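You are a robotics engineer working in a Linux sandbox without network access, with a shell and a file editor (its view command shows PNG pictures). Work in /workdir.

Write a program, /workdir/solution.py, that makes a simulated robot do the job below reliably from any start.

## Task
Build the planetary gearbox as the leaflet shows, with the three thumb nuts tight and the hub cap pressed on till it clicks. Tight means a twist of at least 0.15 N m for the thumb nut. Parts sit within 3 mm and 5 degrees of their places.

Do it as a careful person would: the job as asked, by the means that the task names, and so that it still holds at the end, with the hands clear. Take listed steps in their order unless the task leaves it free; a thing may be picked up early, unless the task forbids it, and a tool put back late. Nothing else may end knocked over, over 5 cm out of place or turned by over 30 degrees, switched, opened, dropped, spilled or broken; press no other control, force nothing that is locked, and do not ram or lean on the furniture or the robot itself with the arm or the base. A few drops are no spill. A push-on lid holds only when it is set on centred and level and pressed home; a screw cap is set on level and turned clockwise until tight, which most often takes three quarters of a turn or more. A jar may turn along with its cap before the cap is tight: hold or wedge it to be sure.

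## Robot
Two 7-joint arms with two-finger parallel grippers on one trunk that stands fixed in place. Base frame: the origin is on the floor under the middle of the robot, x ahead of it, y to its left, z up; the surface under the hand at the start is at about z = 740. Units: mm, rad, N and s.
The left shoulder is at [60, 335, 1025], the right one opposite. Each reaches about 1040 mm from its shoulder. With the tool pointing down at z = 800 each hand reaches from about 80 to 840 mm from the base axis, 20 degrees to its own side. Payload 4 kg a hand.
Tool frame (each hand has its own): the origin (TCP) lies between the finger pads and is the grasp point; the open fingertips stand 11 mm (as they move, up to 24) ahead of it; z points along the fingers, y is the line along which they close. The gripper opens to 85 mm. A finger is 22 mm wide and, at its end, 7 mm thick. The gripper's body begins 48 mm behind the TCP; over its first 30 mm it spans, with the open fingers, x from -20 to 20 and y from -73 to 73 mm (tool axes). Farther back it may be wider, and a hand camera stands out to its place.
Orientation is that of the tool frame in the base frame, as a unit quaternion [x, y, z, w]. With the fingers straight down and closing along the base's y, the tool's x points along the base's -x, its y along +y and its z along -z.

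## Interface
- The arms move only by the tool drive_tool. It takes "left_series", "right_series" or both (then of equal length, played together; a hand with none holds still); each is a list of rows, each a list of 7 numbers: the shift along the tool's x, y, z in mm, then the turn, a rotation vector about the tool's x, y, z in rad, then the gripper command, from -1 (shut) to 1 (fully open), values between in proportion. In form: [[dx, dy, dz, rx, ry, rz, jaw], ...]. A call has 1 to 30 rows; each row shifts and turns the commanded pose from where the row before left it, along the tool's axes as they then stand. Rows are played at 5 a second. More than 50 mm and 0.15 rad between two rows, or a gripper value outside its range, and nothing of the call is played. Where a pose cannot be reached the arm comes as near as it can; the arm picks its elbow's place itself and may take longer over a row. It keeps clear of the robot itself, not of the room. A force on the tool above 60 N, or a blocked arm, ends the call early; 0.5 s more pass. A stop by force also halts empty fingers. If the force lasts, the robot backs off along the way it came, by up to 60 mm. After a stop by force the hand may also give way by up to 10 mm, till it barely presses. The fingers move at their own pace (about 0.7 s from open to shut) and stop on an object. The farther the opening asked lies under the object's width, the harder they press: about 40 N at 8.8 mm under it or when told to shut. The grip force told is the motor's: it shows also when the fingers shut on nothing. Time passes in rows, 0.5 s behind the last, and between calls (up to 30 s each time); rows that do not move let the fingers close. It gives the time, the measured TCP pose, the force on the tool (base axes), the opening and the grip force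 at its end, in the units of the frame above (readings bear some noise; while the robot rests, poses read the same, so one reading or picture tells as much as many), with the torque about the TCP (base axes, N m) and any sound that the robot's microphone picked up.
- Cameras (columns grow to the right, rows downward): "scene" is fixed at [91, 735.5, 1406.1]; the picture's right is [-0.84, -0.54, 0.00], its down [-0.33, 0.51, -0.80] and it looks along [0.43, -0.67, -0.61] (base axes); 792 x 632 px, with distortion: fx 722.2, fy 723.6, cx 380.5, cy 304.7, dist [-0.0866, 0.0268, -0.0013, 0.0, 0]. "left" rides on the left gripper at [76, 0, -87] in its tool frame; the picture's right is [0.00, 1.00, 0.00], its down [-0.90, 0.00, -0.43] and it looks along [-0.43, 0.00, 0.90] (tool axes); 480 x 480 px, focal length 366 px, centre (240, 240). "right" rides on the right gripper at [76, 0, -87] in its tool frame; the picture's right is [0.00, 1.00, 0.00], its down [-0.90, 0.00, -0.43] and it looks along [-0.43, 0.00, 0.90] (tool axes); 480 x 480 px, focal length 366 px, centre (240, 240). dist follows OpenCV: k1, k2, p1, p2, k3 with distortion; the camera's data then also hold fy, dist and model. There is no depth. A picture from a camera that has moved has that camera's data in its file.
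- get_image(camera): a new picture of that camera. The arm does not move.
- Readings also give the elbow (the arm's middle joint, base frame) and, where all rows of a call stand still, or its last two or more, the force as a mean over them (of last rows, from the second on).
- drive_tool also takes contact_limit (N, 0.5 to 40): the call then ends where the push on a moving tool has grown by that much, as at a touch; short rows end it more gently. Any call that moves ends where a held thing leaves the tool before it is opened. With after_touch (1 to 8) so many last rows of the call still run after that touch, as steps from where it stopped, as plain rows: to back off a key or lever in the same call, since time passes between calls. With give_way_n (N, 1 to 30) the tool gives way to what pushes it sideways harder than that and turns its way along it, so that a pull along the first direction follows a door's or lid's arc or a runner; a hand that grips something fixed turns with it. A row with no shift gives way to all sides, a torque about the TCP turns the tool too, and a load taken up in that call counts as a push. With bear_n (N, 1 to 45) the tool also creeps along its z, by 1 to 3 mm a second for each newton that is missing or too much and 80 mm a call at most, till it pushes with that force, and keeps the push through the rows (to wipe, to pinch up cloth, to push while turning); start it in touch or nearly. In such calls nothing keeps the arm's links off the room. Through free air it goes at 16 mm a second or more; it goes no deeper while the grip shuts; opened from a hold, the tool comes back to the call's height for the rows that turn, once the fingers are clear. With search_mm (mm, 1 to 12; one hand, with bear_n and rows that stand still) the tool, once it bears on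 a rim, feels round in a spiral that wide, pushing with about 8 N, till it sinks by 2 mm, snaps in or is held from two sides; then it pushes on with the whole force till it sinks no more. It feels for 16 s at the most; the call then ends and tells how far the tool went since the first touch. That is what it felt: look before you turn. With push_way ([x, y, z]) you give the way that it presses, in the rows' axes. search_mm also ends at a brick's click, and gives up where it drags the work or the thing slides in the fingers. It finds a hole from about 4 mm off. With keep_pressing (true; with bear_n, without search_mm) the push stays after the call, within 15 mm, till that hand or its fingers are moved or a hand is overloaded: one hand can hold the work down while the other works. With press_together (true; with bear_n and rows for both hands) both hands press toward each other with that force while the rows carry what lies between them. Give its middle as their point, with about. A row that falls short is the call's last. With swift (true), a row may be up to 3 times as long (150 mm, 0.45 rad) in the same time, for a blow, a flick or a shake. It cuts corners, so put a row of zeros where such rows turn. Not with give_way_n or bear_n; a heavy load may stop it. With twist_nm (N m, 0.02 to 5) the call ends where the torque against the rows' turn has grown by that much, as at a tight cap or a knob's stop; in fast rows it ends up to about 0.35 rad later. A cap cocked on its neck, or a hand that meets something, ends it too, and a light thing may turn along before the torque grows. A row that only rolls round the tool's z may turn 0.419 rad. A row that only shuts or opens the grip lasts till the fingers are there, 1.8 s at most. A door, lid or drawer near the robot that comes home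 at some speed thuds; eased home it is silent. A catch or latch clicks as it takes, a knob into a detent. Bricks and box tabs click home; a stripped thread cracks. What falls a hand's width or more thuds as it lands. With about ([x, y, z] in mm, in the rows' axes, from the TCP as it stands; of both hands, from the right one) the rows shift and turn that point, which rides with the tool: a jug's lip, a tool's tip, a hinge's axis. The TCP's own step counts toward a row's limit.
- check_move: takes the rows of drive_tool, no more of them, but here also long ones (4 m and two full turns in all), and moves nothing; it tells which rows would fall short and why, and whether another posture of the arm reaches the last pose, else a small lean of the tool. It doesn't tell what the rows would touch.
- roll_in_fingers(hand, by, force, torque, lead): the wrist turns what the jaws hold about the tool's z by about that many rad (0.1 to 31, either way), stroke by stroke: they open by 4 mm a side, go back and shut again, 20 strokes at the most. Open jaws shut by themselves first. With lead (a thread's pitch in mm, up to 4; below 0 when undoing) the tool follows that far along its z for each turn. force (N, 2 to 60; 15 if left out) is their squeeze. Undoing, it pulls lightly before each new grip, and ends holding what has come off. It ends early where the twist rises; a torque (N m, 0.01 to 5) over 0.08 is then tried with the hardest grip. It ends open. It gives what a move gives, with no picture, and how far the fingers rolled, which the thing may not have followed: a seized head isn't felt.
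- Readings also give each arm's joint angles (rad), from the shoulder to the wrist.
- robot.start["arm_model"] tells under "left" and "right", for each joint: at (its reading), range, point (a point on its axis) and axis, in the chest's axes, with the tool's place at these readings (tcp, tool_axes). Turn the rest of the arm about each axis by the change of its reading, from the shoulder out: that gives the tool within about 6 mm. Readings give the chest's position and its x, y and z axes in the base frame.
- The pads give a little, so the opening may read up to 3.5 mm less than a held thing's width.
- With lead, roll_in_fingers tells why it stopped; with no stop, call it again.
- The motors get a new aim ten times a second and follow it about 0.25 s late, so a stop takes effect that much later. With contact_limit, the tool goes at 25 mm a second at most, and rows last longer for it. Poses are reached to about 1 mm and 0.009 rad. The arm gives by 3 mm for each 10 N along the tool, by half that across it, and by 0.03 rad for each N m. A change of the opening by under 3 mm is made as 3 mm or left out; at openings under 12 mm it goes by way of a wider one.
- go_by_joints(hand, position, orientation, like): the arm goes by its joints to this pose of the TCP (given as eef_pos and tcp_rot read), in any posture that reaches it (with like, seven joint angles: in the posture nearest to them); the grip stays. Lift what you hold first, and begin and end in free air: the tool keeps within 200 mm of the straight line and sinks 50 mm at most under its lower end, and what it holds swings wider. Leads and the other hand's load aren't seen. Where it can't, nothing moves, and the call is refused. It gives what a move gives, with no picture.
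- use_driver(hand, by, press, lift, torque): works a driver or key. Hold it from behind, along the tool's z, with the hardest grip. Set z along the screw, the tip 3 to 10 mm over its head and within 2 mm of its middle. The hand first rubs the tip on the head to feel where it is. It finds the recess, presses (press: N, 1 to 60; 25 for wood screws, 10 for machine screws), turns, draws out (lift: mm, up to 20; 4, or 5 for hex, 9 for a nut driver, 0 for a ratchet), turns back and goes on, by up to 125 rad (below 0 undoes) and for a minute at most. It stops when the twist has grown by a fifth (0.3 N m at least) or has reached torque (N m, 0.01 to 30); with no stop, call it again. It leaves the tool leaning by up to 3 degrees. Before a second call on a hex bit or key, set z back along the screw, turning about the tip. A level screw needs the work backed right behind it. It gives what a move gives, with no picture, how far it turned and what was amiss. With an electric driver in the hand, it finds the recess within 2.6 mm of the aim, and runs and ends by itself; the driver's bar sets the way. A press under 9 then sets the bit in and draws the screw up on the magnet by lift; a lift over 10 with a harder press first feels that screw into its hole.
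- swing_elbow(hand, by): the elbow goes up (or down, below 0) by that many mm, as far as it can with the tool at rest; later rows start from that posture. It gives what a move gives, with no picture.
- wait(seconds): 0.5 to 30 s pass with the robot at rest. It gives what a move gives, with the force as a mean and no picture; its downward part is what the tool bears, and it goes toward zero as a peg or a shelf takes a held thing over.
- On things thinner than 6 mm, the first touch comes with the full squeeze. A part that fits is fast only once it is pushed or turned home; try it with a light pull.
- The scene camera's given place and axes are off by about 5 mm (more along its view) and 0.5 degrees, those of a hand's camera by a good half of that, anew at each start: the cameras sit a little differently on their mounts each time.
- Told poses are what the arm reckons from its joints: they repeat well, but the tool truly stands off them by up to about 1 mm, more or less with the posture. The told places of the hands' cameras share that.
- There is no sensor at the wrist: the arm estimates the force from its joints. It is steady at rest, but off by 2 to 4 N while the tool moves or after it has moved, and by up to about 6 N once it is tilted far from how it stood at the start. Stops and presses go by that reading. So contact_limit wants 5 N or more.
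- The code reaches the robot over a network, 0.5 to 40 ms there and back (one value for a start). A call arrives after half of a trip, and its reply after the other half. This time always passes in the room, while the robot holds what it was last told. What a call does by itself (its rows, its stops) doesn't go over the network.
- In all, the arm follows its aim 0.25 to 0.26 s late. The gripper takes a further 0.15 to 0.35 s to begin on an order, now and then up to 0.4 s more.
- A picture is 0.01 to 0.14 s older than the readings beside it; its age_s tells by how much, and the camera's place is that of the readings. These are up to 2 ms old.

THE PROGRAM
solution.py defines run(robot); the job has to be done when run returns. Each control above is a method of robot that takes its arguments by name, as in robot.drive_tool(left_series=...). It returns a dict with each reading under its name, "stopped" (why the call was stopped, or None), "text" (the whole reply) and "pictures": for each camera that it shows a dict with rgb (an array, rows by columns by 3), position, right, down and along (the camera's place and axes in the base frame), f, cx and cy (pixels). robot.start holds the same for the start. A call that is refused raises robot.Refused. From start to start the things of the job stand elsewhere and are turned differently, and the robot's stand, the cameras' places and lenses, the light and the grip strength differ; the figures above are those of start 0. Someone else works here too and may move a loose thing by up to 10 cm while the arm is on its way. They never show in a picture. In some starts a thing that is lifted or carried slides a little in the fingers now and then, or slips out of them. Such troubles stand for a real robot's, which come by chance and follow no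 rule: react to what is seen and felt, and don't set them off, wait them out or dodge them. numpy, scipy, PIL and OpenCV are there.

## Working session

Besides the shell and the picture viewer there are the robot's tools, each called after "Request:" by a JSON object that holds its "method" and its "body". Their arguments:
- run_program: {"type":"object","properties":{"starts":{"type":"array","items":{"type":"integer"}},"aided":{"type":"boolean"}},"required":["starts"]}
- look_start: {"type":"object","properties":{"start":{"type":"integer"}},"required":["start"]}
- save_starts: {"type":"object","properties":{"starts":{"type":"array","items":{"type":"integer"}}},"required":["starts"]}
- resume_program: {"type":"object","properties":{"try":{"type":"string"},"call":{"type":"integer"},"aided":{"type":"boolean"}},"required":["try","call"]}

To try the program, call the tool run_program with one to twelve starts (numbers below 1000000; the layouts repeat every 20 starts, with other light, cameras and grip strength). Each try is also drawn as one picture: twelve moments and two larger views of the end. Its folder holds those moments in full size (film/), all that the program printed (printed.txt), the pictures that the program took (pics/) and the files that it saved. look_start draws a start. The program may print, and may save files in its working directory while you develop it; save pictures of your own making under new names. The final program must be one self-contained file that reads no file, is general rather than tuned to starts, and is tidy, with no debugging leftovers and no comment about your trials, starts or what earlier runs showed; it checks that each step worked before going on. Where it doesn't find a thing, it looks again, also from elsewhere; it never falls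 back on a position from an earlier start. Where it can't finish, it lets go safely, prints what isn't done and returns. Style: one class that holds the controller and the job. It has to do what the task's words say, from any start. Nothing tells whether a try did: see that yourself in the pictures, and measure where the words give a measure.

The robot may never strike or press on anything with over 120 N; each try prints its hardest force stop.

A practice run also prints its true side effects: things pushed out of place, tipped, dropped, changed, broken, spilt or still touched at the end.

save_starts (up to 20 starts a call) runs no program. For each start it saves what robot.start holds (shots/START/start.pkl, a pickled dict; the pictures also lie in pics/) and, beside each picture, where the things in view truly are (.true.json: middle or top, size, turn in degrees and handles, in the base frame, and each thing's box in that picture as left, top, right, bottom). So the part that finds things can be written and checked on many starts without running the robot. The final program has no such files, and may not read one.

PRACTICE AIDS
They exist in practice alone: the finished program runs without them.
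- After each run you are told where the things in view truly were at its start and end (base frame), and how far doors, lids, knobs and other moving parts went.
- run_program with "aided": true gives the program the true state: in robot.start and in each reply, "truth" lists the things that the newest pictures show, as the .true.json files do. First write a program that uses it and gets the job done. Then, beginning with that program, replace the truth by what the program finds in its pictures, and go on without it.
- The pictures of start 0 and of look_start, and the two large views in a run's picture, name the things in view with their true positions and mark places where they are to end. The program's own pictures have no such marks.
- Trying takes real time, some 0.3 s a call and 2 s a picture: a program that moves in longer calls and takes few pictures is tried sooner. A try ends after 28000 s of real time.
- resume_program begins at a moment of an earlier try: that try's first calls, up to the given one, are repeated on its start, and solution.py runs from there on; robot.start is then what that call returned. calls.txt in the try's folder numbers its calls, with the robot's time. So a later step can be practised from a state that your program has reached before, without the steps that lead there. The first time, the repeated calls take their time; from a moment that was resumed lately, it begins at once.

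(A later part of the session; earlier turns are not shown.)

```bash
cd /workdir; sed -n 520,1010p solution.py
```

```text
                about + self.wrap(np.arctan2(-x, -SIDE[hand] * y) - about))

    def strain(self, hand, tools):
        """How hard each pose is for the arm: near 0 when easy, 10 at the end of its reach or close to a wall."""
        far, bend, down, twist = self.arm_angles(hand, tools)
        turn, across = np.abs(self.wrist_turn(hand, tools)[..., 2]), -SIDE[hand] * tools[..., 1, 3]
        to_wall = self.table_ends[hand] - np.maximum(SIDE[hand] * self.wrist(tools)[..., 1], -across)
        limits = [(far - 695) / 35, (280 - far) / 36, (bend - 1.7) / 0.28, (0.6 - bend) / 0.4, (0.2 - down) / 0.5,
                  (twist - 0.9) / 0.5, (turn - 2.0) / 0.9, (across - 80) / 160, (240 - to_wall) / 150, 0 * far]
        return 10 * np.max(limits, axis=0) ** 3 + 0.15 * turn + across.clip(-100) / 200 + 0.5

    def path(self, hand, start, goal, step, turn_step=0.145):
        """Poses on the straight way to the goal, turning through the wrist's usual place."""
        turns = self.wrist_turn(hand, np.array([start, goal]))
        shift = goal[:3, 3] - start[:3, 3]
        count = np.ceil(max(np.linalg.norm(shift) / step, np.linalg.norm(turns[1] - turns[0]) / turn_step, 1))
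        usual = self.upright(hand, (0, 0, 0))
        return [self.pose(start[:3, 3] + shift * s, turns[0] + (turns[1] - turns[0]) * s) @ usual
                for s in np.arange(1, count + 1) / count]

    def rows(self, hand, poses):
        jaw = float(np.clip(self.opening[hand] / 42.5 - 1, -1, 1))
        steps = [np.linalg.inv(a) @ b for a, b in zip([self.aim[hand]] + poses, poses)]
        return {hand + "_series": [np.r_[s[:3, 3], self.rotvec(s), jaw].round(6).tolist() for s in steps]}

    def within_reach(self, hand, *goals):
        """Whether the arm can go through these poses."""
        self.park(OTHER[hand])
        poses = [self.aim[hand]]
        for goal in goals:
            poses += self.path(hand, poses[-1], goal, 400, 1.0)
        return "fall short" not in self.robot.check_move(**self.rows(hand, poses[1:]))["text"]

    def drive(self, hand, poses, **options):
        """Plays one row for each pose. Returns why the call stopped early, or None."""
        self.reading = self.robot.drive_tool(**self.rows(hand, poses), **options)
        self.aim[hand] = poses[-1]
        self.clicked |= "snap" in str(self.reading.get("heard"))
        return self.reading["stopped"]

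    def move(self, hand, *goals, step=45.0, opening=None, rest=0, **options):
        """Drives through the goals in straight lines. Returns why it stopped early, or None."""
        if opening is not None:
            self.opening[hand] = opening
        poses = [self.aim[hand]]
        for goal in goals:
            poses += self.path(hand, poses[-1], goal, step)
        poses = poses[1:] + [poses[-1]] * rest
        for first in range(0, len(poses), 30):
            stopped = self.drive(hand, poses[first:first + 30], **options)
            there, aim = self.tool(hand), self.aim[hand]
            if stopped and "is now the measured one" in stopped:
                self.aim[hand] = there
            elif options and (stopped or "bear_n" in options):
                self.aim[hand] = self.pose(there[:3, 2] * ((there - aim)[:3, 3] @ there[:3, 2])) @ aim
            elif stopped or self.apart(there, aim) > 7:
                self.aim[hand], stopped = there, stopped or "the pose was not reached"
            self.check_hold(hand)
            if stopped:
                return stopped
        return None

    def steer(self, hand, goal, within=0.35, **options):
        """Drives to the goal in free air and takes out what the readings say is left."""
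        return self.move(hand, goal, rest=1, **options) or self.settle(hand, within)

    def settle(self, hand, within):
        """Corrects the commanded pose till the tool stands on it, to within so many mm sideways."""
        goal = self.aim[hand]
        for _ in range(3):
            off = np.linalg.inv(goal) @ self.tool(hand)
            if np.linalg.norm(off[:2, 3]) < within and abs(off[2, 3]) < 1.2:
                break
            self.aim[hand] = goal @ self.pose(0.7 * off[:3, 3], 0.7 * self.rotvec(off))
            stopped = self.move(hand, goal, rest=1)
            if stopped:
                return stopped
        return None

    def rise(self, hand, tool):
        """How far this pose has to rise for the hand and its load to clear the things on the table."""
        points = self.hand_points(0, 0)
        if self.held and self.held.hand == hand:
            points = np.vstack([points, self.carry(self.held.pose, np.vstack(self.models[self.held.name].hulls))])
        tallest = max([TABLE + 52] + [TABLE + pose[2, 3] + self.models[name].height for name, pose in self.built])
        return tallest + 12 - self.carry(tool, points)[:, 2].min()

    def travel(self, hand, goal, **options):
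        """Goes to the goal by way of a safe height. Returns why it could not, or None.

        Tilting the tool makes the elbow drift aside, so that is done in stages.
        """
        ends = (self.aim[hand], goal)
        height = max(tool[2, 3] + self.rise(hand, tool) for tool in [ends[0]] + self.path(hand, *ends, np.inf, 0.3))
        ways = [self.lifted(end, height - end[2, 3]) for end in ends]
        if ends[0][:3, 2] @ goal[:3, 2] > np.cos(0.35):
            ways = [way for way, end in zip(ways, ends) if height > end[2, 3] + 1]
            return self.move(hand, *ways, goal, **options)
        for stage in ways[:1] + self.path(hand, *ways, np.inf, 0.35):
            stopped = self.move(hand, stage, **options)
            if stopped:
                return stopped
            self.raise_elbow(hand)
        return self.move(hand, goal, **options)

    def raise_elbow(self, hand):
        """Swings the elbow back up if it has drifted to one side, where it could meet a wall."""
        side = np.cross(UP, self.wrist(self.tool(hand)) - self.shoulder(hand))
        if abs((self.reading[hand + "_elbow"] - self.shoulder(hand)) @ side) > 70 * np.linalg.norm(side):
            with suppress(self.robot.Refused):
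                self.reading = self.robot.swing_elbow(hand=hand, by=250)

    def resting_pose(self, hand):
        return self.upright(hand, (400, SIDE[hand] * 390, 1000))

    def set_posture(self, hand):
        """Brings the arm to its resting place by its joints, with the elbow up."""
        spot = self.resting_pose(hand)
        self.move(hand, self.lifted(self.aim[hand], max(930 - self.aim[hand][2, 3], 0)))
        for _ in range(2):
            try:
                self.reading = self.robot.go_by_joints(
                    hand=hand, position=spot[:3, 3].tolist(), like=RESTING_JOINTS,
                    orientation=Rotation.from_matrix(spot[:3, :3]).as_quat().tolist())
                self.aim[hand] = self.tool(hand)
                return
            except self.robot.Refused:
                self.move(hand, spot)

    def mend_posture(self, hand):
        """Raises the elbow, and turns the wrist of an empty hand back if it has flipped over."""
        roll, bend = self.reading[hand + "_joint angles"][4:6]
        if not self.held and (bend < 0 or abs(roll) > 2.0):
            self.set_posture(hand)
        else:
            self.raise_elbow(hand)

    def park(self, hand):
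        spot = self.resting_pose(hand)
        if np.linalg.norm((self.aim[hand] - spot)[:3, 3]) > 10:
            self.mend_posture(hand)
            if self.travel(hand, spot, opening=85):
                self.set_posture(hand)

    def reach(self, hand, goal, **options):
        """Travels to the goal, from a fresh posture if need be. Returns whether it got there."""
        self.park(OTHER[hand])
        self.working = hand
        self.mend_posture(hand)
        options.update(step=30 if self.held else 45, rest=1)
        if self.travel(hand, goal, **options):
            self.set_posture(hand)
            if self.travel(hand, goal, **options):
                return False
        return not self.settle(hand, 1.8)

    def look(self, hand):
        """Takes a picture with the hand at rest in free air."""
        picture = self.robot.get_image(camera=hand)["pictures"][hand]
        axes = Rotation.from_matrix(np.array([picture["right"], picture["down"], picture["along"]]).T).as_matrix()
        tool = self.pose(self.reading[hand + "_eef_pos"], axes @ self.nominal_mount[:3, :3].T)
        return self.make_view(hand, picture, tool, self.width(hand))

    def look_at(self, hand, place, offset, turn=0.0):
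        """Takes a picture with the place at this offset from the TCP, in the tool's axes.

        The tool points down, or leans as far as the arm needs it to.
        """
        def leaning(angle):
            tool = self.pose(place, angle * axis / np.linalg.norm(axis)) @ self.upright(hand, (0, 0, 0), turn)
            tool = tool @ self.pose(-np.array(offset))
            points = self.carry(tool, self.hand_points(0, 85))
            return self.lifted(tool, np.clip((heights[self.cells(points)] + 15 - points[:, 2]).max(), 0, 80))

        axis, heights = np.cross(UP, place - self.shoulder(hand)), self.heights()
        angles = np.arange(-0.32, 0.33, 0.08)
        tools = np.array([leaning(angle) for angle in angles])
        self.reach(hand, tools[(self.strain(hand, tools) + 25 * np.abs(angles)).argmin()], opening=85)
        return self.look(hand)

    def nearer_hand(self, place):
        """The hand that best points down on this place; the one at work, if it does about as well."""
        return min(SIDE, key=lambda hand: self.strain(hand, self.upright(hand, place)) + 2 * (hand != self.working))
    # ------------------------------------------------------------------ finding things

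    def mask(self, view, colour):
        """The pixels of one of the parts' colours, judged against the colour of the wood."""
        red, yellow = np.moveaxis(view.hue - self.wood[view.hand], 2, 0)
        found = {"orange": (red > 0.36) & (red > 0.65 * yellow),
                 "yellow": yellow - np.maximum(red, 0) > 0.36,
                 "teal": (red < -0.45) & (yellow > red + 0.3),
                 "blue": (yellow < -0.42) & (yellow <= red + 0.3)}
        coloured = np.any(list(found.values()), axis=0)
        found["grey"] = (red + yellow < -0.2) & ~coloured
        found["wood"] = ~(coloured | found["grey"])
        return found[colour].astype(np.uint8)

    def finger_mask(self, view, margin=2.0):
        mask = np.zeros(view.light.shape, np.uint8)
        for low, high in self.finger_boxes(view.width):
            corners = self.corners(np.array(low) - margin, np.array(high) + margin)
            for side in ((1, 1, 1), (1, -1, 1)):
                pixels = self.project(view, self.carry(view.tool, corners * side))
                cv2.fillConvexPoly(mask, cv2.convexHull(pixels.round().astype(np.int32)), 1)
        return mask

    def off_table(self, view):
        """The pixels that show the floor, a wall or the leaflet."""
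        camera = self.camera(view)
        pixels = np.dstack(np.meshgrid(*map(np.arange, view.light.shape[::-1])))
        ways = (pixels - view.centre) / view.focal @ camera[:3, :2].T + camera[:3, 2]
        cells = self.cells(camera[:3, 3] + ways * (camera[2, 3] - TABLE) / np.maximum(-ways[..., 2:], 0.01))
        return (~self.top_of_table | (self.ground > BOARD_TOP + 1))[cells].astype(np.uint8)

    @staticmethod
    def square(size):
        return np.ones((size, size), np.uint8)

    @staticmethod
    def centre_of(mask):
        moments = cv2.moments(mask, True)
        return np.array([moments["m10"], moments["m01"]]) / max(moments["m00"], 1)

    def blobs(self, view, colour):
        """The patches of a colour that belong to loose things on the table."""
        hidden = self.finger_mask(view) | self.off_table(view)
        mask = self.mask(view, colour) & (1 - (hidden | self.gearbox_mask(view, colour)))
        return self.patches(view, colour, mask, hidden, 3)

    @staticmethod
    def pieces(filled):
        """Shares a patch out among the three largest discs that fit into it, as it may show things that touch."""
        depth, (rows, columns) = cv2.distanceTransform(filled, cv2.DIST_L2, 5), np.indices(filled.shape)
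        gaps = []
        for _ in range(3):
            row, column = np.unravel_index(depth.argmax(), depth.shape)
            gaps.append(np.hypot(rows - row, columns - column) - depth.max())
            depth = np.minimum(depth, 1.5 * gaps[-1])
        nearest = np.argmin(gaps, axis=0)
        pieces = [filled * (nearest == k) for k in range(3)]
        return [piece for piece in pieces if 0.28 < piece.sum() / filled.sum() < 0.8]

    def patches(self, view, colour, mask, hidden, gaps):
        """The patches of a mask, closed over gaps of so many pixels, and the pieces that can be cut from them."""
        def describe(filled, cut):
            pixel = self.centre_of(filled)
            place, camera = self.on_level(view, pixel, level), self.camera(view)
            around = cv2.dilate(filled, self.square(11)) > filled
            light = view.light[filled > 0] / np.median(view.light[around])
            return SimpleNamespace(
                colour=colour, place=place, pixel=pixel, filled=filled, hidden=hidden, cut=cut,
                area=filled.sum() * ((place - camera[:3, 3]) @ camera[:3, 2] / view.focal) ** 2,
                whole=not hidden[around].any(), on_wood=wood[around].mean(),
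                bright=np.percentile(light, 80), dark=(light < 0.55).mean())

        mask = cv2.morphologyEx(mask, cv2.MORPH_CLOSE, self.square(gaps))
        mask = cv2.morphologyEx(mask, cv2.MORPH_OPEN, self.square(3))
        wood, level = self.mask(view, "wood"), BOARD_TOP + (25 if colour == "blue" else 7)
        cv2.rectangle(hidden, (0, 0), hidden.shape[::-1], 1, 3)
        found = []
        for outline in cv2.findContours(mask, cv2.RETR_EXTERNAL, cv2.CHAIN_APPROX_SIMPLE)[0]:
            filled = cv2.drawContours(np.zeros_like(mask), [outline], -1, 1, -1)
            if filled.sum() > 11:
                found.append(describe(filled, False))
                if found[-1].area > 250:
                    found += [describe(piece, True) for piece in self.pieces(filled)]
        return found

    def gearbox_mask(self, view, colour="grey"):
        """The pixels where the plate and the parts on it may show this colour."""
        mask = np.zeros(view.light.shape, np.uint8)
        for name, pose in self.gearbox():
            if colour in ("grey", SHAPES[name].colour):
                mask |= self.outline_of(name, pose, view, mask.shape)
        return cv2.dilate(mask, self.square(7))

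    def gearbox(self):
        """The plate and the parts on it, with their poses."""
        if self.plate is None:
            return []
        return [("plate", self.plate)] + [(name, self.plate @ pose) for name, pose in self.built]

    def wood_map(self, views):
        """Maps of the table: the share of the views of each cell that show wood there, and whether any shows it."""
        places = self.cell_places(TABLE + 7)
        shown, seen = np.zeros((2, *MAP_SIZE), np.float32)
        for view in views:
            grid = self.project(view, places).astype(np.float32)
            clear = 1 - self.finger_mask(view, 5)
            seen += cv2.remap(clear, grid, None, cv2.INTER_NEAREST)
            shown += cv2.remap(self.mask(view, "wood") & clear & (view.light > 50), grid, None, cv2.INTER_NEAREST)
        return shown / np.maximum(seen, 1), np.minimum(seen, 1)

    def from_above(self, hand, x, ys):
        """Pictures of this hand's half of the table, from which it also learns the colour of the wood."""
        views = [self.look_at(hand, (x, SIDE[hand] * y, 1065), (0, 0, 0)) for y in ys]
        self.wood[hand] = np.median(np.vstack([v.hue[(v.light > 50) & (v.hue.sum(2) > 0.15)] for v in views]), axis=0)
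        return views

    def overview(self, hand, ahead=0.0):
        """A row of pictures from the plate out to the end of this hand's half of the table."""
        x, y = np.clip(self.plate[0, 3] - 70 + ahead, 330, 590), SIDE[hand] * self.plate[1, 3]
        return self.from_above(hand, x, (y - 60, y + 100, y + 260, y + 400))

    def survey(self, views):
        """Notes anew what lies on the half of the table that these views show."""
        self.sightings = [s for s in self.sightings if s.hand != views[0].hand] + self.note_sightings(views)
        self.chart_clutter(views, views[2].tool[:3, 3], np.array([330, 380]))

    def note_sightings(self, views):
        """Lists the patches that may be parts, each from the view that shows it best."""
        found = []
        for view in views:
            for colour in TALLEST:
                for blob in self.blobs(view, colour):
                    if blob.on_wood > 0.4 or self.from_plate(blob.place) < 15:
                        slant = np.linalg.norm(blob.place[:2] - self.camera(view)[:2, 3])
                        found.append((slant + 1000 * (not blob.whole), len(found), blob))
        kept = []
        for _, _, blob in sorted(found):
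            if all(self.beside(other.place, blob.place) > 5 + 0.55 * other.area ** 0.5
                   for other in kept if (other.colour, other.cut) == (blob.colour, blob.cut)):
                blob.filled, blob.hidden, blob.hand, blob.not_a = None, None, views[0].hand, set()
                kept.append(blob)
        return kept

    def find_plate(self):
        """Looks for the plate from above, as a square with wood all round it, and notes its rough pose."""
        radius = np.hypot(*np.mgrid[-62:63, -62:63]) * MAP_CELL
        inside, outside = radius < 76, (radius > 110) & (radius < 124)
        for x, y in ((500, 0), (420, 120), (590, 120)):
            views = self.from_above("right", x, (y,)) + self.from_above("left", x, (y,))
            wood, seen = self.wood_map(views)
            score = cv2.filter2D(seen - wood, -1, inside / inside.sum())
            score += cv2.filter2D(wood, -1, 1.5 * outside / outside.sum())
            middle = self.cell_places(TABLE)[np.unravel_index(score.argmax(), MAP_SIZE)]
            view = min(views, key=lambda v: np.linalg.norm(self.project(v, middle) - v.centre + (0, 70)))
            rough = self.best(self.fit("plate", self.pose(middle, angle * UP), [view],
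                                       (9, 9, 3, 0.005, 0.005, 0.15), (9, 6, 4, 3, 2, 1.5, 1, 1))
                              for angle in np.radians(np.arange(0, 90, 10))).pose
            hand = self.nearer_hand(rough[:3, 3] + 150 * UP)
            fit = self.plate_in(self.look_at(hand, rough[:3, 3], (-10, 0, 170)), rough)
            if fit.support > SURE:
                self.plate = self.on_table(fit.pose)
                return
        raise Unfinished("the plate was not found")

    def board_in(self, hand, views):
        """The parts board on this hand's side, first by the pattern of its pegs and then by its edges."""
        spots = np.array([b.place[:2] for b in self.note_sightings(views) if b.area < 3000 and not b.cut])
        guesses = []
        for angle in np.radians(np.arange(0, 360, 2.5)):
            turned = np.array(FIXTURES[hand]) @ self.spin(angle)[:2, :2].T
            middles = (spots[:, None] - turned).reshape(-1, 2)
            gaps = np.linalg.norm((middles[:, None] + turned)[:, :, None] - spots, axis=3).min(2)
            votes = np.exp(-0.5 * (gaps / 6) ** 2).sum(1) * (SIDE[hand] * (middles[:, 1] - self.plate[1, 3]) > 0)
            guesses.append((-votes.max(), angle, *middles[votes.argmax()]))
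        return self.best(self.fit("board", self.pose((x, y, TABLE), angle * UP), views,
                                  (6, 6, 0.1, 1e-4, 1e-4, 0.04), (5, 4, 3, 2, 2, 1.5))
                         for _, angle, x, y in sorted(guesses)[:6])

    def find_board(self, hand, views):
        """The pose of a parts board, from these views or else from others."""
        fits = [self.board_in(hand, views)]
        for ahead in (-110, 90):
            if self.best(fits).support < SURE:
                fits.append(self.board_in(hand, self.overview(hand, ahead)))
        if self.best(fits).support < SEEN - 0.1:
            raise Unfinished(f"the {hand} parts board was not found")
        return self.best(fits).pose

    def plate_in(self, view, guess):
        """The plate's pose in one close view, trying each way that its pins may point."""
        guess = self.fit("plate", guess, [view], (7, 7, 6, 0.008, 0.008, 0.05), (12, 9, 6, 4, 3, 2)).pose
        return self.best(self.fit("plate", pose, [view], (3, 3, 3, 0.01, 0.01, 0.02), (2, 1.5, 1, 1, 1),
                                  [(name, pose @ at) for name, at in self.built])
                         for pose in (guess @ self.spin(k * np.pi / 2) for k in range(4)))

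    def solve_mount(self, hand, views, fits):
        """Works out how the camera sits on its hand, and where the plate is. Returns whether the views agree."""
        marks = np.array([(*p, 8) for p in SCREWS] + [(*p, 30) for p in PINS])
        seen = np.array([self.project(view, self.carry(fit.pose, marks)) for view, fit in zip(views, fits)])

        def misses(x):
            self.mount[hand] = self.nominal_mount @ self.pose(x[:3], x[3:6] / 100)
            self.plate = self.on_table(fits[0].pose) @ self.pose(x[6:9], x[9:] / 100)
            return (np.array([self.project(view, self.carry(self.plate, marks)) for view in views]) - seen).ravel()

        slack = (3, 3, 3, 0.5, 0.5, 0.5, 50, 50, 0.2, 0.15, 0.15, 50)
        solved = least_squares(lambda x: np.r_[misses(x) / 0.5, x / slack], np.zeros(12)).x
        return np.abs(misses(solved)).max() < 2.5

    def calibrate(self, hand):
        """Measures the plate and the camera's mount together, from several sides. Returns the views."""
        for _ in range(3):
            views, fits = [], []
            for turn, offset in ((-1.2, (-30, 0, 180)), (-1.2, (5, 0, 95)), (0, (5, 0, 95)), (1.4, (5, 0, 95))):
                view = self.look_at(hand, self.plate[:3, 3], offset, SIDE[hand] * turn)
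                fit = self.plate_in(view, fits[-1].pose if fits else self.plate)
                if fit.support > SURE:
                    views.append(view)
                    fits.append(fit)
            if len(views) > 2 and self.solve_mount(hand, views, fits):
                return views
            self.mount[hand] = self.nominal_mount
            self.find_plate()
        raise Unfinished("the plate could not be measured")

    def outline_of(self, name, pose, view, shape, corner=(0, 0)):
        """The pixels that a part covers, in a window of that shape with that corner."""
        mask = np.zeros(shape, np.uint8)
        for hull in self.models[name].hulls:
            pixels = self.project(view, self.carry(pose, hull)) - corner
            cv2.fillConvexPoly(mask, cv2.convexHull((pixels * 8).astype(np.int32)), 1, cv2.LINE_8, 3)
        return mask

    def meet(self, views, pixels):
        """The point nearest to the rays through one pixel of each view."""
        rays = [self.ray(view, pixel) for view, pixel in zip(views, pixels)]
        across = [np.eye(3) - np.outer(way, way) for _, way in rays]
        return np.linalg.solve(sum(across), sum(a @ eye for a, (eye, _) in zip(across, rays)))

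    def attitudes(self, name):
        """Rotations that cover the ways in which a part may lie, the level ones first."""
        tilts = [0] if name in TWO_FACED else [0, 180]
        tilts += range(18, 55 if name == "ring" else 91 if name in TWO_FACED else 163, 18)
        return [self.pose(turn=np.radians(tilt) * np.array([np.cos(a), np.sin(a), 0]))
                for tilt in tilts
                for a in np.linspace(0, 2 * np.pi, max(1, round(18 * np.sin(np.radians(tilt)))), endpoint=False)]

    @staticmethod
    def turns(name):
        """Turns about a part's axis, of which one is near enough to any for a fit."""
        fold = SHAPES[name].fold
        return np.linspace(0, 2 * np.pi / max(fold, 1), {0: 1, 3: 12, 6: 6}.get(fold, 3), endpoint=False)

    def middle_of(self, name, pose):
        return self.carry(pose, self.models[name].middle)

    def other_face(self, name, pose):
        """The pose of a two-faced part with its other face taken for its foot."""
        return pose @ self.pose((0, 0, self.models[name].height), (0, np.pi, 0))

    def jolt(self, pose, middle, shift, turn):
        """The pose after a random shift and a random turn about this middle, of about these sizes."""
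        return self.pose(self.random.normal(middle, shift), self.random.normal(0, turn, 3)) @ self.pose(-middle) @ pose

    def recognise(self, name, views, blobs, others=()):
        """The part that shows as these patches in two views, however it lies among the others, or None."""
        model = self.models[name]
        middle = self.meet(views, [blob.pixel for blob in blobs])
        windows = []
        for view, blob in zip(views, blobs):
            x, y, w, h = cv2.boundingRect(blob.filled)
            patch, shown = (np.pad(mask, 40)[y:y + h + 80, x:x + w + 80] for mask in (blob.filled, 1 - blob.hidden))
            windows.append((view, patch, shown, np.array([x - 40, y - 40])))

        def outlines(pose):
            return [(self.outline_of(name, pose, view, patch.shape, corner) & shown, patch, corner)
                    for view, patch, shown, corner in windows]

        def overlap(pose):
            both, either = np.sum([((a & b).sum(), (a | b).sum()) for a, b, _ in outlines(pose)], axis=0)
            return both / either

        def centred(attitude):
            pose = self.pose(middle) @ attitude @ self.pose(-model.middle)
            pixels = [self.centre_of(outline) + corner for outline, _, corner in outlines(pose)]
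            return self.pose(middle - self.meet(views, pixels)) @ pose

        def sunk(pose):
            hull = self.carry(pose, np.vstack(model.hulls))
            return min(self.ground[self.cells(hull)].min(), BOARD_TOP) - hull[:, 2].min()

        def merit(fit):
            return (fit.support - 0.2) * fit.count ** 0.5 * (0.5 + overlap(fit.pose)) / max(sunk(fit.pose) / 3, 1)

        def refit(pose, lean, reaches):
            return self.fit(name, pose, views, (4, 4, 4, lean, lean, 0.2), reaches, others)

        def best_fits(poses, lean):
            starts = [pose @ self.spin(turn) for pose in poses for turn in self.turns(name)]
            rough = sorted((refit(start, lean, (4, 3, 2, 1.5)) for start in starts), key=merit)
            return sorted((refit(fit.pose, lean, (2, 1.5, 1, 1, 1, 1)) for fit in rough[-8:]), key=merit)

        poses = [centred(attitude) for attitude in self.attitudes(name)]
        level = [pose for pose in poses if abs(pose[2, 2]) > 0.999]
        leaning = sorted((pose for pose in poses if abs(pose[2, 2]) < 0.999), key=overlap, reverse=True)
        best = best_fits(level + [self.pose((*middle[:2], z)) for z in (TABLE, BOARD_TOP)], 1e-3)[-1]
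        plain = best.support > PLAIN and best.pose[2, 2] > 0 and overlap(best.pose) > 0.68
        free = best_fits([best.pose] + leaning[:6 if plain else None], 0.2)
```

```bash
cd /workdir; sed -n 1010,1440p solution.py
```

```text
        free = best_fits([best.pose] + leaning[:6 if plain else None], 0.2)
        for k in range(0 if plain else 120):
            start = free[-1 - k % (6 if k < 80 else 1)].pose
            jolted = self.jolt(start, self.middle_of(name, start), 1.5 + model.radius / 25, 0.2)
            free = sorted(free + [refit(jolted, 0.2, (7, 5, 3, 2, 1.5, 1, 1, 1))], key=merit)
        if abs(free[-1].pose[2, 2]) < np.cos(LEVEL) and merit(free[-1]) > 1.05 * merit(best):
            best = free[-1]
        least_support, least_overlap = (SEEN, 0.3) if others else (MISTAKABLE.get(name, SEEN), 0.4)
        if best.support < least_support or overlap(best.pose) < least_overlap or sunk(best.pose) > 5:
            return None
        pose = self.other_face(name, best.pose) if name in TWO_FACED and best.pose[2, 2] < 0 else best.pose
        for z in (TABLE, BOARD_TOP, PEG_SHOULDER):
            if self.tilt(pose) < 0.01 and abs(pose[2, 3] - z) < 2 and self.from_plate(pose[:3, 3]) > 0:
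                resting = self.lifted(pose, z - pose[2, 3])
                pose = self.fit(name, resting, views, (1, 1, 0.3, 1e-3, 1e-3, 0.1), (1.5, 1, 1)).pose
        return Part(name, pose, best.support, views[0].hand)

    def may_be(self, name, blob):
        """Whether a patch has the colour and the size of this part."""
        least, _, most = AREAS[name]
        return blob.colour == SHAPES[name].colour and least * blob.whole < blob.area < most

    def inspect(self, name, place, within=30.0):
        """Looks closely at a place from two sides. Returns the part if it is there."""
        hand = self.nearer_hand(place + 110 * UP)
        offsets = ((30, -35, 170), (-25, 35, 170)) if name == "ring" else ((55, -30, 95), (0, 35, 95))
        views, blobs, parts = [], [], []
        for offset in offsets:
            views.append(self.look_at(hand, place, offset))
            blobs.append([b for b in self.blobs(views[-1], SHAPES[name].colour)
                          if self.may_be(name, b) and self.beside(b.place, place) < within
                          and (name not in BRIGHT or b.bright > 1.05)])
            if not blobs[-1]:
                return None
        for first in sorted(blobs[0], key=lambda b: self.beside(b.place, place) + 12 * b.cut)[:3]:
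            second = min(blobs[1], key=lambda b: self.beside(b.place, first.place) + 5 * (b.cut != first.cut))
            parts += filter(None, [self.recognise(name, views, (first, second))])
            if parts and parts[-1].support > PLAIN:
                break
        if not parts:
            return None
        self.chart_clutter(views, place, 90, self.best(parts))
        return self.best(parts)

    def gearbox_views(self, name):
        """Two pictures of the gearbox with room for this part round it, each with the plate's pose in it."""
        views, radius = [], self.models[name].radius
        offset = (10 - 0.6 * radius, 0, 110 + 1.4 * radius)
        for turn in (0.9, -0.9):
            middle = self.carry(self.plate, (0, 0, 15))
            views.append(self.look_at(self.nearer_hand(middle + 125 * UP), middle, offset, turn))
            self.track_plate(views[-1])
            views[-1].plate = self.plate
        return views

    def changed(self, before, view):
        """The pixels in which the gearbox now looks different."""
        def looks(v):
            return np.dstack([np.log(v.light + 20) / 0.16, v.hue / 0.25])

        def marks(v):
            return self.project(v, self.carry(v.plate, [(x, y, 20) for x, y in SCREWS])).astype(np.float32)

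        new, slack = looks(view), self.square(3)
        old = cv2.warpPerspective(looks(before), cv2.getPerspectiveTransform(marks(before), marks(view)),
                                  view.light.shape[::-1], borderMode=cv2.BORDER_REPLICATE)
        new -= np.median(new - old, axis=(0, 1))
        return np.maximum(new - cv2.dilate(old, slack), cv2.erode(old, slack) - new).max(2) > 1

    def find_fallen(self, name, earlier):
        """Returns the part if it has come to lie on the gearbox since the earlier pictures of it."""
        views, blobs, colour = [], [], SHAPES[name].colour
        for before in earlier:
            self.reach(before.hand, self.plate @ np.linalg.inv(before.plate) @ before.tool, opening=85)
            view = self.look(before.hand)
            self.track_plate(view)
            view.plate, hidden = self.plate, self.finger_mask(view, 4)
            mask = self.changed(before, view) & self.mask(view, colour) & (1 - hidden)
            found = [b for b in self.patches(view, colour, mask, hidden, 7) if self.from_plate(b.place) < 30]
            views.append(view)
            blobs.append(max(found, key=lambda b: b.area, default=None))
            if not found or blobs[-1].area < 0.3 * AREAS[name][0]:
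                return None
        part = self.recognise(name, views, blobs, self.gearbox())
        if part and all(np.linalg.norm((part.pose - pose)[:3, 3]) > 4 for _, pose in self.gearbox()):
            self.chart_clutter(views, part.pose[:3, 3], 90, part)
            return part
        return None

    def locate(self, name):
        """Finds a loose part of this kind, and looks over the table again where it is not as noted."""
        def doubt(blob):
            unlike = blob.bright < 0.9 if name in BRIGHT else name == "bearing" and blob.dark < 0.1
            flaws = sum((not blob.whole, blob.cut, blob.hand != first))
            return abs(np.log(blob.area / AREAS[name][1])) + unlike + 0.7 * flaws

        first = "left" if name in ("bearing", "sun", "planet", "spacer") else "right"
        rounds = [(None, 0, 1.2), (first, 0, 1.5), (OTHER[first], 0, np.inf)]
        rounds += [(hand, ahead, np.inf) for ahead in (-110, 90) for hand in (first, OTHER[first])]
        for hand, ahead, most_doubt in rounds:
            if hand:
                self.survey(self.overview(hand, ahead))
            for blob in sorted((b for b in self.sightings if self.may_be(name, b)), key=doubt):
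                if doubt(blob) < most_doubt and name not in blob.not_a:
                    part = self.inspect(name, blob.place)
                    for other in self.sightings:
                        if other.colour == blob.colour and self.beside(other.place, blob.place) < 15:
                            other.not_a |= set(SHAPES) if part else {name}
                    if part:
                        return part
        raise Unfinished(f"no {name} was found")

    # ------------------------------------------------------------------ keeping clear of things

    @staticmethod
    def cells(points):
        index = ((points[..., :2] - MAP_CORNER) / MAP_CELL + 0.5).astype(int)
        return index[..., 0].clip(0, MAP_SIZE[0] - 1), index[..., 1].clip(0, MAP_SIZE[1] - 1)

    @staticmethod
    def cell_places(z):
        places = np.dstack(np.meshgrid(*map(np.arange, MAP_SIZE), indexing="ij")) * MAP_CELL + MAP_CORNER
        return np.dstack([places, np.full(MAP_SIZE, z)])

    def from_plate(self, points):
        """How far outside the plate's square these points lie."""
        return np.abs(self.carry(np.linalg.inv(self.plate), points)[..., :2]).max(-1) - 78

    def chart_table(self, wood, seen):
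        """Maps where the table's top is, and takes what lies beyond its ends for walls."""
        rows = wood.sum(1) > 0.35 * seen.sum(1)
        front = rows & (self.cell_places(TABLE)[:, 0, 0] < self.plate[0, 3] - 90)
        columns = wood[front].sum(0) > 0.35 * seen[front].sum(0)
        self.top_of_table = np.outer(rows, columns)
        ys = np.flatnonzero(columns) * MAP_CELL + MAP_CORNER[1]
        self.table_ends = {hand: (side * ys).max() for hand, side in SIDE.items()}
        self.ground[:, ~columns] = TABLE + 600

    def chart_ground(self, wood):
        """Maps the heights of the boards and of the leaflet that leans behind the plate."""
        places = self.cell_places(TABLE)
        off_boards = np.min([(np.abs(self.carry(np.linalg.inv(board), places)[..., :2]) - BOARD_HALF).max(2)
                             for board in self.boards], axis=0)
        behind = (wood < 0.7) & (self.ground == TABLE) & (places[..., 0] > self.plate[0, 3] + 60)
        behind &= (self.from_plate(places) > 10) & (off_boards > 45)
        behind = cv2.morphologyEx(behind.astype(np.uint8), cv2.MORPH_OPEN, self.square(3))
        joined = cv2.morphologyEx(behind, cv2.MORPH_CLOSE, self.square(11))
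        _, patches, sizes, _ = cv2.connectedComponentsWithStats(joined)
        behind &= sizes[patches, cv2.CC_STAT_AREA] * MAP_CELL ** 2 > 3000
        behind = cv2.morphologyEx(np.maximum.accumulate(behind), cv2.MORPH_CLOSE, np.ones((1, 61), np.uint8))
        self.ground = np.maximum(self.ground, TABLE + 2 * MAP_CELL * cv2.distanceTransform(behind, cv2.DIST_L2, 3))
        self.ground[off_boards < 0] = BOARD_TOP

    def heights(self):
        """The map of all that stands on the table."""
        heights = np.maximum(self.ground, self.clutter)
        for name, pose in self.gearbox():
            for solid in SHAPES[name].solids:
                rims = [np.c_[xy + (solid.x, solid.y), np.full(len(xy), solid.top)]
                        for xy in map(self.polygon, (solid.outer, solid.inner))]
                cells = [np.transpose(self.cells(self.carry(pose, rim))[::-1]).astype(np.int32) for rim in rims]
                heights = np.maximum(heights, cv2.fillPoly(np.zeros_like(heights), cells, pose[2, 3] + solid.top))
        return heights

    def chart_clutter(self, views, middle, span, part=None):
        """Maps how high the loose things round a place may stand, as far as all views agree."""
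        places = self.cell_places(TABLE)
        region = (np.abs(places[..., :2] - middle[:2]) < span).all(2)
        levels = np.arange(3, 61, 3.0)
        points = places[region] + levels[:, None, None] * UP
        seen, filled = np.zeros(points.shape[:2], int), np.ones(points.shape[:2], bool)
        for view in views:
            tallest = np.max([self.mask(view, colour) * height for colour, height in TALLEST.items()], axis=0)
            known = self.finger_mask(view) | self.gearbox_mask(view) | self.off_table(view)
            if part:
                known |= cv2.dilate(self.outline_of(part.name, part.pose, view, known.shape), self.square(7))
            tallest = np.pad(np.where(known, -1.0, cv2.medianBlur(tallest, 3)), 1, constant_values=-1)
            column, row = np.moveaxis((self.project(view, points) + 1.5).astype(int).clip(0, len(tallest) - 1), 2, 0)
            found = tallest[row, column]
            seen += found >= 0
            filled &= (found < 0) | (found >= levels[:, None])
        heights = TABLE + ((filled & (seen > 1)) * (levels[:, None] + 2)).max(0)
        self.clutter[region] = np.where((seen > 1).any(0) | bool(part), heights, self.clutter[region])

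    def hand_points(self, closed, opening):
        """Points in the tool's frame all over the hand, as its fingers go from one opening to the other."""
        def grid(low, high, gaps):
            lines = [np.linspace(a, b, int(np.ceil((b - a) / gap)) + 1) for a, b, gap in zip(low, high, gaps)]
            return np.array(np.meshgrid(*lines)).reshape(3, -1).T

        fingers = []
        for (low, near), (far, high), gaps in zip(self.finger_boxes(closed), self.finger_boxes(opening),
                                                  ((4, 4, 13), (9, 7, 16), (10, 11, 15))):
            fingers.append(grid(low, (*high[:2], near[2]), gaps))
        fingers = np.vstack(fingers)
        body = [grid(*box, (15, 15, 40)) for box in HAND_BODY] + [grid(*WRIST, (50, 50, 100))]
        return np.vstack([fingers, fingers * (1, -1, 1)] + body)

    def crowding(self, tools, points):
        """How badly the hand meets things in each pose: 0 with room to spare, 10 where it dips 2.5 mm into one."""
        points = self.carry_all(tools.astype(np.float32), points.astype(np.float32))
        heights, cells = self.heights(), self.cells(points)
        cost = np.zeros(len(tools))
        for margin, weight, deepest in ((0, 4, 10), (1, 1.5, 3), (2, 0.5, 3), (4, 0.15, 3), (7, 0.05, 3)):
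            near = cv2.dilate(heights, cv2.getStructuringElement(cv2.MORPH_ELLIPSE, (2 * margin + 1,) * 2))
            cost += weight * (near[cells] + 1 - points[..., 2]).max(1).clip(0, deepest)
        return cost

    def free_spots(self, radius):
        """Places on the bare table with room for this radius, and how much room they have."""
        bare = (self.heights() <= TABLE + 1) & self.top_of_table
        room = cv2.distanceTransform(bare.astype(np.uint8), cv2.DIST_L2, 3)[::10, ::10] * MAP_CELL
        if room.max() <= radius:
            raise Setback("there is no free place on the table")
        return self.cell_places(TABLE)[::10, ::10][room > radius], room[room > radius]

    # ------------------------------------------------------------------ taking parts

    def tool_poses(self, grip, turns, pitches, depths, offsets):
        """Poses of the tool in a part's frame, with the middle of the band so deep between the pads."""
        middle = (0, grip.middle, np.mean(grip.band))
        attitudes = np.array([self.spin(turn) @ self.pose(middle, (0, pitch, 0)) @ DOWN @ self.spin(flip)
                              for turn in turns for pitch in pitches for flip in (0, np.pi)])
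        shifts = np.array([self.pose((offset, 0, depth - self.tip(grip.width)))
                           for depth in depths for offset in offsets])
        return (attitudes[:, None] @ shifts).reshape(-1, 4, 4)

    def rated_holds(self, part, width, tools, costs):
        """The holds with those of these poses that come from above, for either hand, the best first."""
        tilts = np.arccos(np.clip(-tools[:, :3, 2] @ part.pose[2, :3], -1, 1))
        tools, costs = tools[tilts < 1.1], (costs + 2 * tilts ** 2)[tilts < 1.1]
        if not len(tools):
            return []
        world = part.pose @ tools
        for bad in self.bad_grasps:
            costs = costs + 8 * (np.linalg.norm((world - bad)[:, :3] * (40, 40, 40, 1), axis=(1, 2)) < 25)
        rough = self.crowding(world, self.tip_corners(width + 7))
        holds = []
        for hand in SIDE:
            strain = np.maximum(self.strain(hand, world), self.strain(hand, self.backed(world, APPROACH)))
            own = costs + strain + 0.7 * (hand != part.hand)
            keep = np.argsort(own + rough)[:300]
            for spare, cost in ((13, 0), (7, 1.5)):
                points = self.hand_points(width, width + spare)
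                total = own[keep] + cost + self.crowding(world[keep], points)
                total += 0.5 * self.crowding(self.backed(world[keep], 15), points)
                holds += [Hold(hand, tool, width, width + spare, c) for tool, c in zip(tools[keep], total)]
        return sorted(holds, key=lambda hold: hold.cost)

    def tip_corners(self, width):
        return np.array([(x, y, self.tip(width)) for x in (-11, 11) for y in (-width / 2 - 3, width / 2 + 3)])

    def straight_holds(self, part):
        """Holds along the part's axis, with which it can go straight into the gearbox."""
        grip = GRIPS[part.name]
        turns = np.radians(grip.phase + 360 / grip.fold * np.arange(grip.fold if grip.middle else grip.fold // 2))
        offsets = (0,) if grip.middle or part.name == "nut" else (0, -3, 3)
        tools = self.tool_poses(grip, turns, (0,), np.mean(grip.band) - np.array(grip.levels), offsets)
        aside = np.abs((tools[:, :3, 0] * tools[:, :3, 3]).sum(1))
        return self.rated_holds(part, grip.width, tools, 0.6 * aside + 0.4 * (tools[:, 2, 3] - tools[:, 2, 3].min()))

    def slanted_holds(self, part, lean):
        """Holds at any slant, with which the part can be set down upright (lean 0) or on its side (lean pi / 2)."""
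        grip, model = GRIPS[part.name], self.models[part.name]
        body = np.vstack([self.corners(*box) for box in HAND_BODY]) + 6 * UP
        tools, costs = [], []
        for slant in np.radians((0, 12, 24, 34, 43, 51, 57)):
            flat = self.tool_poses(grip, (0,), (lean + slant,), np.arange(-2, 9.0), np.arange(-9, 10.0))
            back = np.linalg.inv(flat)
            band = back[:, None, :3, 3] + back[:, None, :3, 2] * (np.arange(*grip.band) + 0.5)[:, None]
            bite = ((np.abs(band[..., 0]) < 10) & (band[..., 2] < self.tip(grip.width) - 1)).sum(1)
            tips, rest = (self.carry_all(flat, points) for points in (self.tip_corners(grip.width), body))
            over_table = np.minimum(*((p[..., 0] + model.radius if lean else p[..., 2]).min(1) for p in (tips, rest)))
            cost = 8 * np.exp(-bite / 2.5) + np.maximum(1.5 - over_table, 0) + 2 * slant ** 2
            sound = (bite >= 3) & (over_table > -3) & (tips[..., 2].min(1) > grip.ledge + 0.5)
            tools.append(flat[sound])
            costs.append(cost[sound])
        turns = np.array([self.spin(np.radians(grip.phase + 360 * k / grip.fold)) for k in range(grip.fold)])
        tools = (turns[:, None] @ np.vstack(tools)).reshape(-1, 4, 4)
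        return self.rated_holds(part, grip.width, tools, np.tile(np.concatenate(costs), grip.fold))

    def face_holds(self, part):
        """Holds by the two faces, with which a part that stands on its edge can be set down on its side."""
        if part.name not in FACE_BITES:
            return []
        model, fold = self.models[part.name], GRIPS[part.name].fold
        back = model.radius + self.tip(model.height) - FACE_BITES[part.name]
        tool = self.pose(model.middle + (0, back, 0), (np.pi / 2, 0, 0))
        tools = [self.spin(2 * np.pi * k / fold) @ tool @ self.spin(flip) for k in range(fold) for flip in (0, np.pi)]
        return self.rated_holds(part, model.height, np.array(tools), 0)

    def set_down(self, hand, name, held, lean=0.0, onward=None):
        """The best pose in which to leave a part on the table, and its cost.

        held is its pose in the hand, and onward what it costs each hand to seat it afterwards.
        """
        model, tool = self.models[name], np.linalg.inv(held)
        axis = np.cross(tool[:3, 2], UP)
        axis /= np.linalg.norm(axis) + 1e-9
        pitch = np.arccos(np.clip(-tool[2, 2], -1, 1))
        again = self.pose(model.middle, axis * (lean / 2 - pitch)) @ self.pose(-model.middle) @ tool
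        resting = self.pose((0, 0, model.radius if lean else model.middle[2]), -lean * axis) @ self.pose(-model.middle)
        spots, room = self.free_spots(model.radius + 4)
        turned = np.array([self.spin(turn) @ resting for turn in np.radians(np.arange(0, 360, 30))])
        poses = turned[:, None].repeat(len(spots), 1)
        poses[..., :3, 3] += spots
        costs = 6 * np.exp((model.radius - room) / 18) + np.abs(spots[:, 1] - self.plate[1, 3]) / 250
        costs = np.tile(costs, len(turned))
        poses = poses.reshape(-1, 4, 4)
        costs += np.maximum(self.strain(hand, poses @ tool), self.strain(hand, self.lifted(poses @ tool, 60)))
        costs += np.min([self.strain(other, poses @ again @ self.spin(flip)) + (onward or {}).get(other, 0)
                         for other in SIDE for flip in (0, np.pi)], axis=0)
        keep = np.argsort(costs)[:80]
        width = GRIPS[name].width
        costs = costs[keep] + self.crowding(self.lifted(poses[keep] @ tool, 5), self.hand_points(width, width + 10))
        return poses[keep[costs.argmin()]], costs.min()

    def plans(self, part, seat):
        """The ways to bring the part to its seat, or first to a better place, the best first."""
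        def some(holds, count, every=1):
            return [hold for hand in SIDE for hold in [h for h in holds if h.hand == hand][:count * every:every]]

        plans = []
        if self.tilt(part.pose) < LEVEL:
            for hold in some(self.straight_holds(part), 16):
                target, cost = self.placing(hold.hand, seat, np.linalg.inv(hold.tool))
                plans.append(Plan(hold.cost + cost, part, hold, self.plate @ target, True))
        if min((plan.cost for plan in plans), default=np.inf) > 8:
            grip, lying = GRIPS[part.name], self.tilt(part.pose) > 1.2
            tools = self.tool_poses(grip, np.radians([grip.phase]), (0,), (np.mean(grip.band) - grip.levels[0],), (0,))
            onward = {hand: min(self.placing(hand, seat, np.linalg.inv(tool))[1] for tool in tools) for hand in SIDE}
            ways = [(part, self.slanted_holds(part, 0), 0), (part, self.face_holds(part), np.pi / 2)]
            if lying:
                ways.append((part, self.slanted_holds(part, np.pi / 2), np.pi / 2))
            if lying and part.name in TWO_FACED:
                flipped = part._replace(pose=self.other_face(part.name, part.pose))
                ways.append((flipped, self.slanted_holds(flipped, 0), 0))
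            for seen_as, holds, lean in ways:
                for hold in some(holds, 6, 10):
                    goal, cost = self.set_down(hold.hand, part.name, np.linalg.inv(hold.tool), lean, onward)
                    plans.append(Plan(hold.cost + cost + (20 if lean else 6), seen_as, hold, goal, False))
        return sorted(plans, key=lambda plan: plan.cost)

    def choose_plan(self, part, seat):
        """The best plan that the arm can follow."""
        for plan in self.plans(part, seat):
            hand, grasp, release = plan.hold.hand, plan.part.pose @ plan.hold.tool, plan.goal @ plan.hold.tool
            above = self.lifted(release, max(TABLE + HOVER - plan.goal[2, 3], 15))
            if self.within_reach(hand, self.backed(grasp, APPROACH), grasp, self.lifted(grasp, 60), above, release):
                return plan
        self.set_posture("left")
        self.set_posture("right")
        raise Setback(f"the {part.name} is out of reach")

    def check_hold(self, hand):
        if self.held and self.held.hand == hand and abs(self.width(hand) - self.held.width) > 3.5:
            name, self.held = self.held.name, None
            raise Setback(f"the {name} is not in the fingers")

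    def touch_limit(self, hand):
        """The push that ends a careful move, before it would shift a held part in the fingers."""
        return float(np.clip(0.3 * self.reading[hand + "_grasp_force"], 7, 9)) if self.held else 9.0

    def pick(self, part, hold):
        """Takes the part after a last look at it. Returns whether the hand holds it."""
        hand = hold.hand
        self.bad_grasps.append(part.pose @ hold.tool)
        views = [] if hand == part.hand else [self.look_at(hand, self.middle_of(part.name, part.pose), (55, -30, 95))]
        if not self.reach(hand, self.backed(part.pose @ hold.tool, APPROACH), opening=hold.opening):
            return False
        views.append(self.look(hand))
        slack = (1, 1, 0.2 if hand == part.hand else 0.8, 0.005, 0.005, 0.03)
        guesses = [self.pose((x, y, 0)) @ part.pose for x in (0, -1.5, 1.5) for y in (0, -1.5, 1.5)]
        fit = self.best(self.fit(part.name, guess, views, slack, (3, 2, 1.5, 1), self.gearbox()) for guess in guesses)
        if fit.support < 0.6 * part.support:
            return False
        tool = fit.pose @ hold.tool
        if not self.move(hand, self.backed(tool, APPROACH - 3), tool, step=6, contact_limit=self.touch_limit(hand)):
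            self.move(hand, opening=max(hold.width - 12, 0), rest=1)
        if abs(self.width(hand) - hold.width) > 3:
            self.let_go(hand, hold.opening)
            return False
        self.bad_grasps.pop()
        in_hand = np.linalg.inv(self.tool(hand)) @ fit.pose
        in_hand[1, 3] = np.linalg.inv(hold.tool)[1, 3]  # the fingers centre it between them
        self.held = SimpleNamespace(hand=hand, name=part.name, width=hold.width, pose=in_hand)
        around = self.beside(self.cell_places(0), part.pose[:3, 3]) < self.models[part.name].radius + 6
        self.clutter[around] = TABLE + 20
        self.move(hand, self.lifted(tool, 8), self.lifted(tool, 24), step=8)
        return True

    def let_go(self, hand, opening):
        self.held = None
        self.move(hand, opening=opening, rest=1)
        self.move(hand, self.backed(self.aim[hand], 10), self.backed(self.aim[hand], APPROACH), step=20)

    def measure_held(self, view):
        """Brings the held part's pose in the hand up to date, also where it has slid in the fingers."""
        name, guess, others = self.held.name, view.tool @ self.held.pose, self.gearbox()
        best = self.fit(name, guess, [view], (1, 0.5, 0.3, 0.005, 0.01, 0.1), (4, 3, 2, 1.5, 1, 1), others, view.tool)
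        slid = self.best(self.fit(name, self.lifted(guess, z), [view], (1, 0.5, 3, 0.01, 0.15, 0.1),
                                  (6, 4, 3, 2, 1.5, 1, 1), others, view.tool) for z in (-7, -3, 0, 3))
        if slid.support > 1.12 * best.support:
            best = slid
        if best.support < SEEN - 0.05:
            raise Setback(f"the {name} does not lie well in the fingers")
        self.held.pose = np.linalg.inv(view.tool) @ best.pose
        return best

    def put_down(self, hand, goal):
        """Sets the held part down in this pose, by feel."""
        tool = goal @ np.linalg.inv(self.held.pose)
        if not self.reach(hand, self.lifted(tool, 20)):
            raise Setback("the free place is out of reach")
        self.move(hand, *(self.lifted(tool, z) for z in (6, 4, 2, 0.5, -1, -2.5, -4)), step=4, contact_limit=7)
        self.let_go(hand, self.held.width + 10)

    # ------------------------------------------------------------------ fitting parts

    def phase(self, seat):
        """How the part has to be turned on the plate to mesh with those that are there."""
        gears = [(np.arctan2(pose[1, 3], pose[0, 3]), self.yaw(pose)) for name, pose in self.built if name == "planet"]
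        sun = next((self.yaw(pose) for name, pose in self.built if name == "sun"), 0.0)
        if seat.name == "planet":
            return 2 * np.arctan2(seat.y, seat.x) - sun + np.pi / 12
        if seat.name == "ring":
            return np.angle(sum(np.exp(36j * (at + (turn - at) / 3 + np.pi / 36)) for at, turn in gears)) / 36
        return 0.0

    def placing(self, hand, seat, held):
        """The best of the poses in the plate's frame that seat the part, and its cost."""
```

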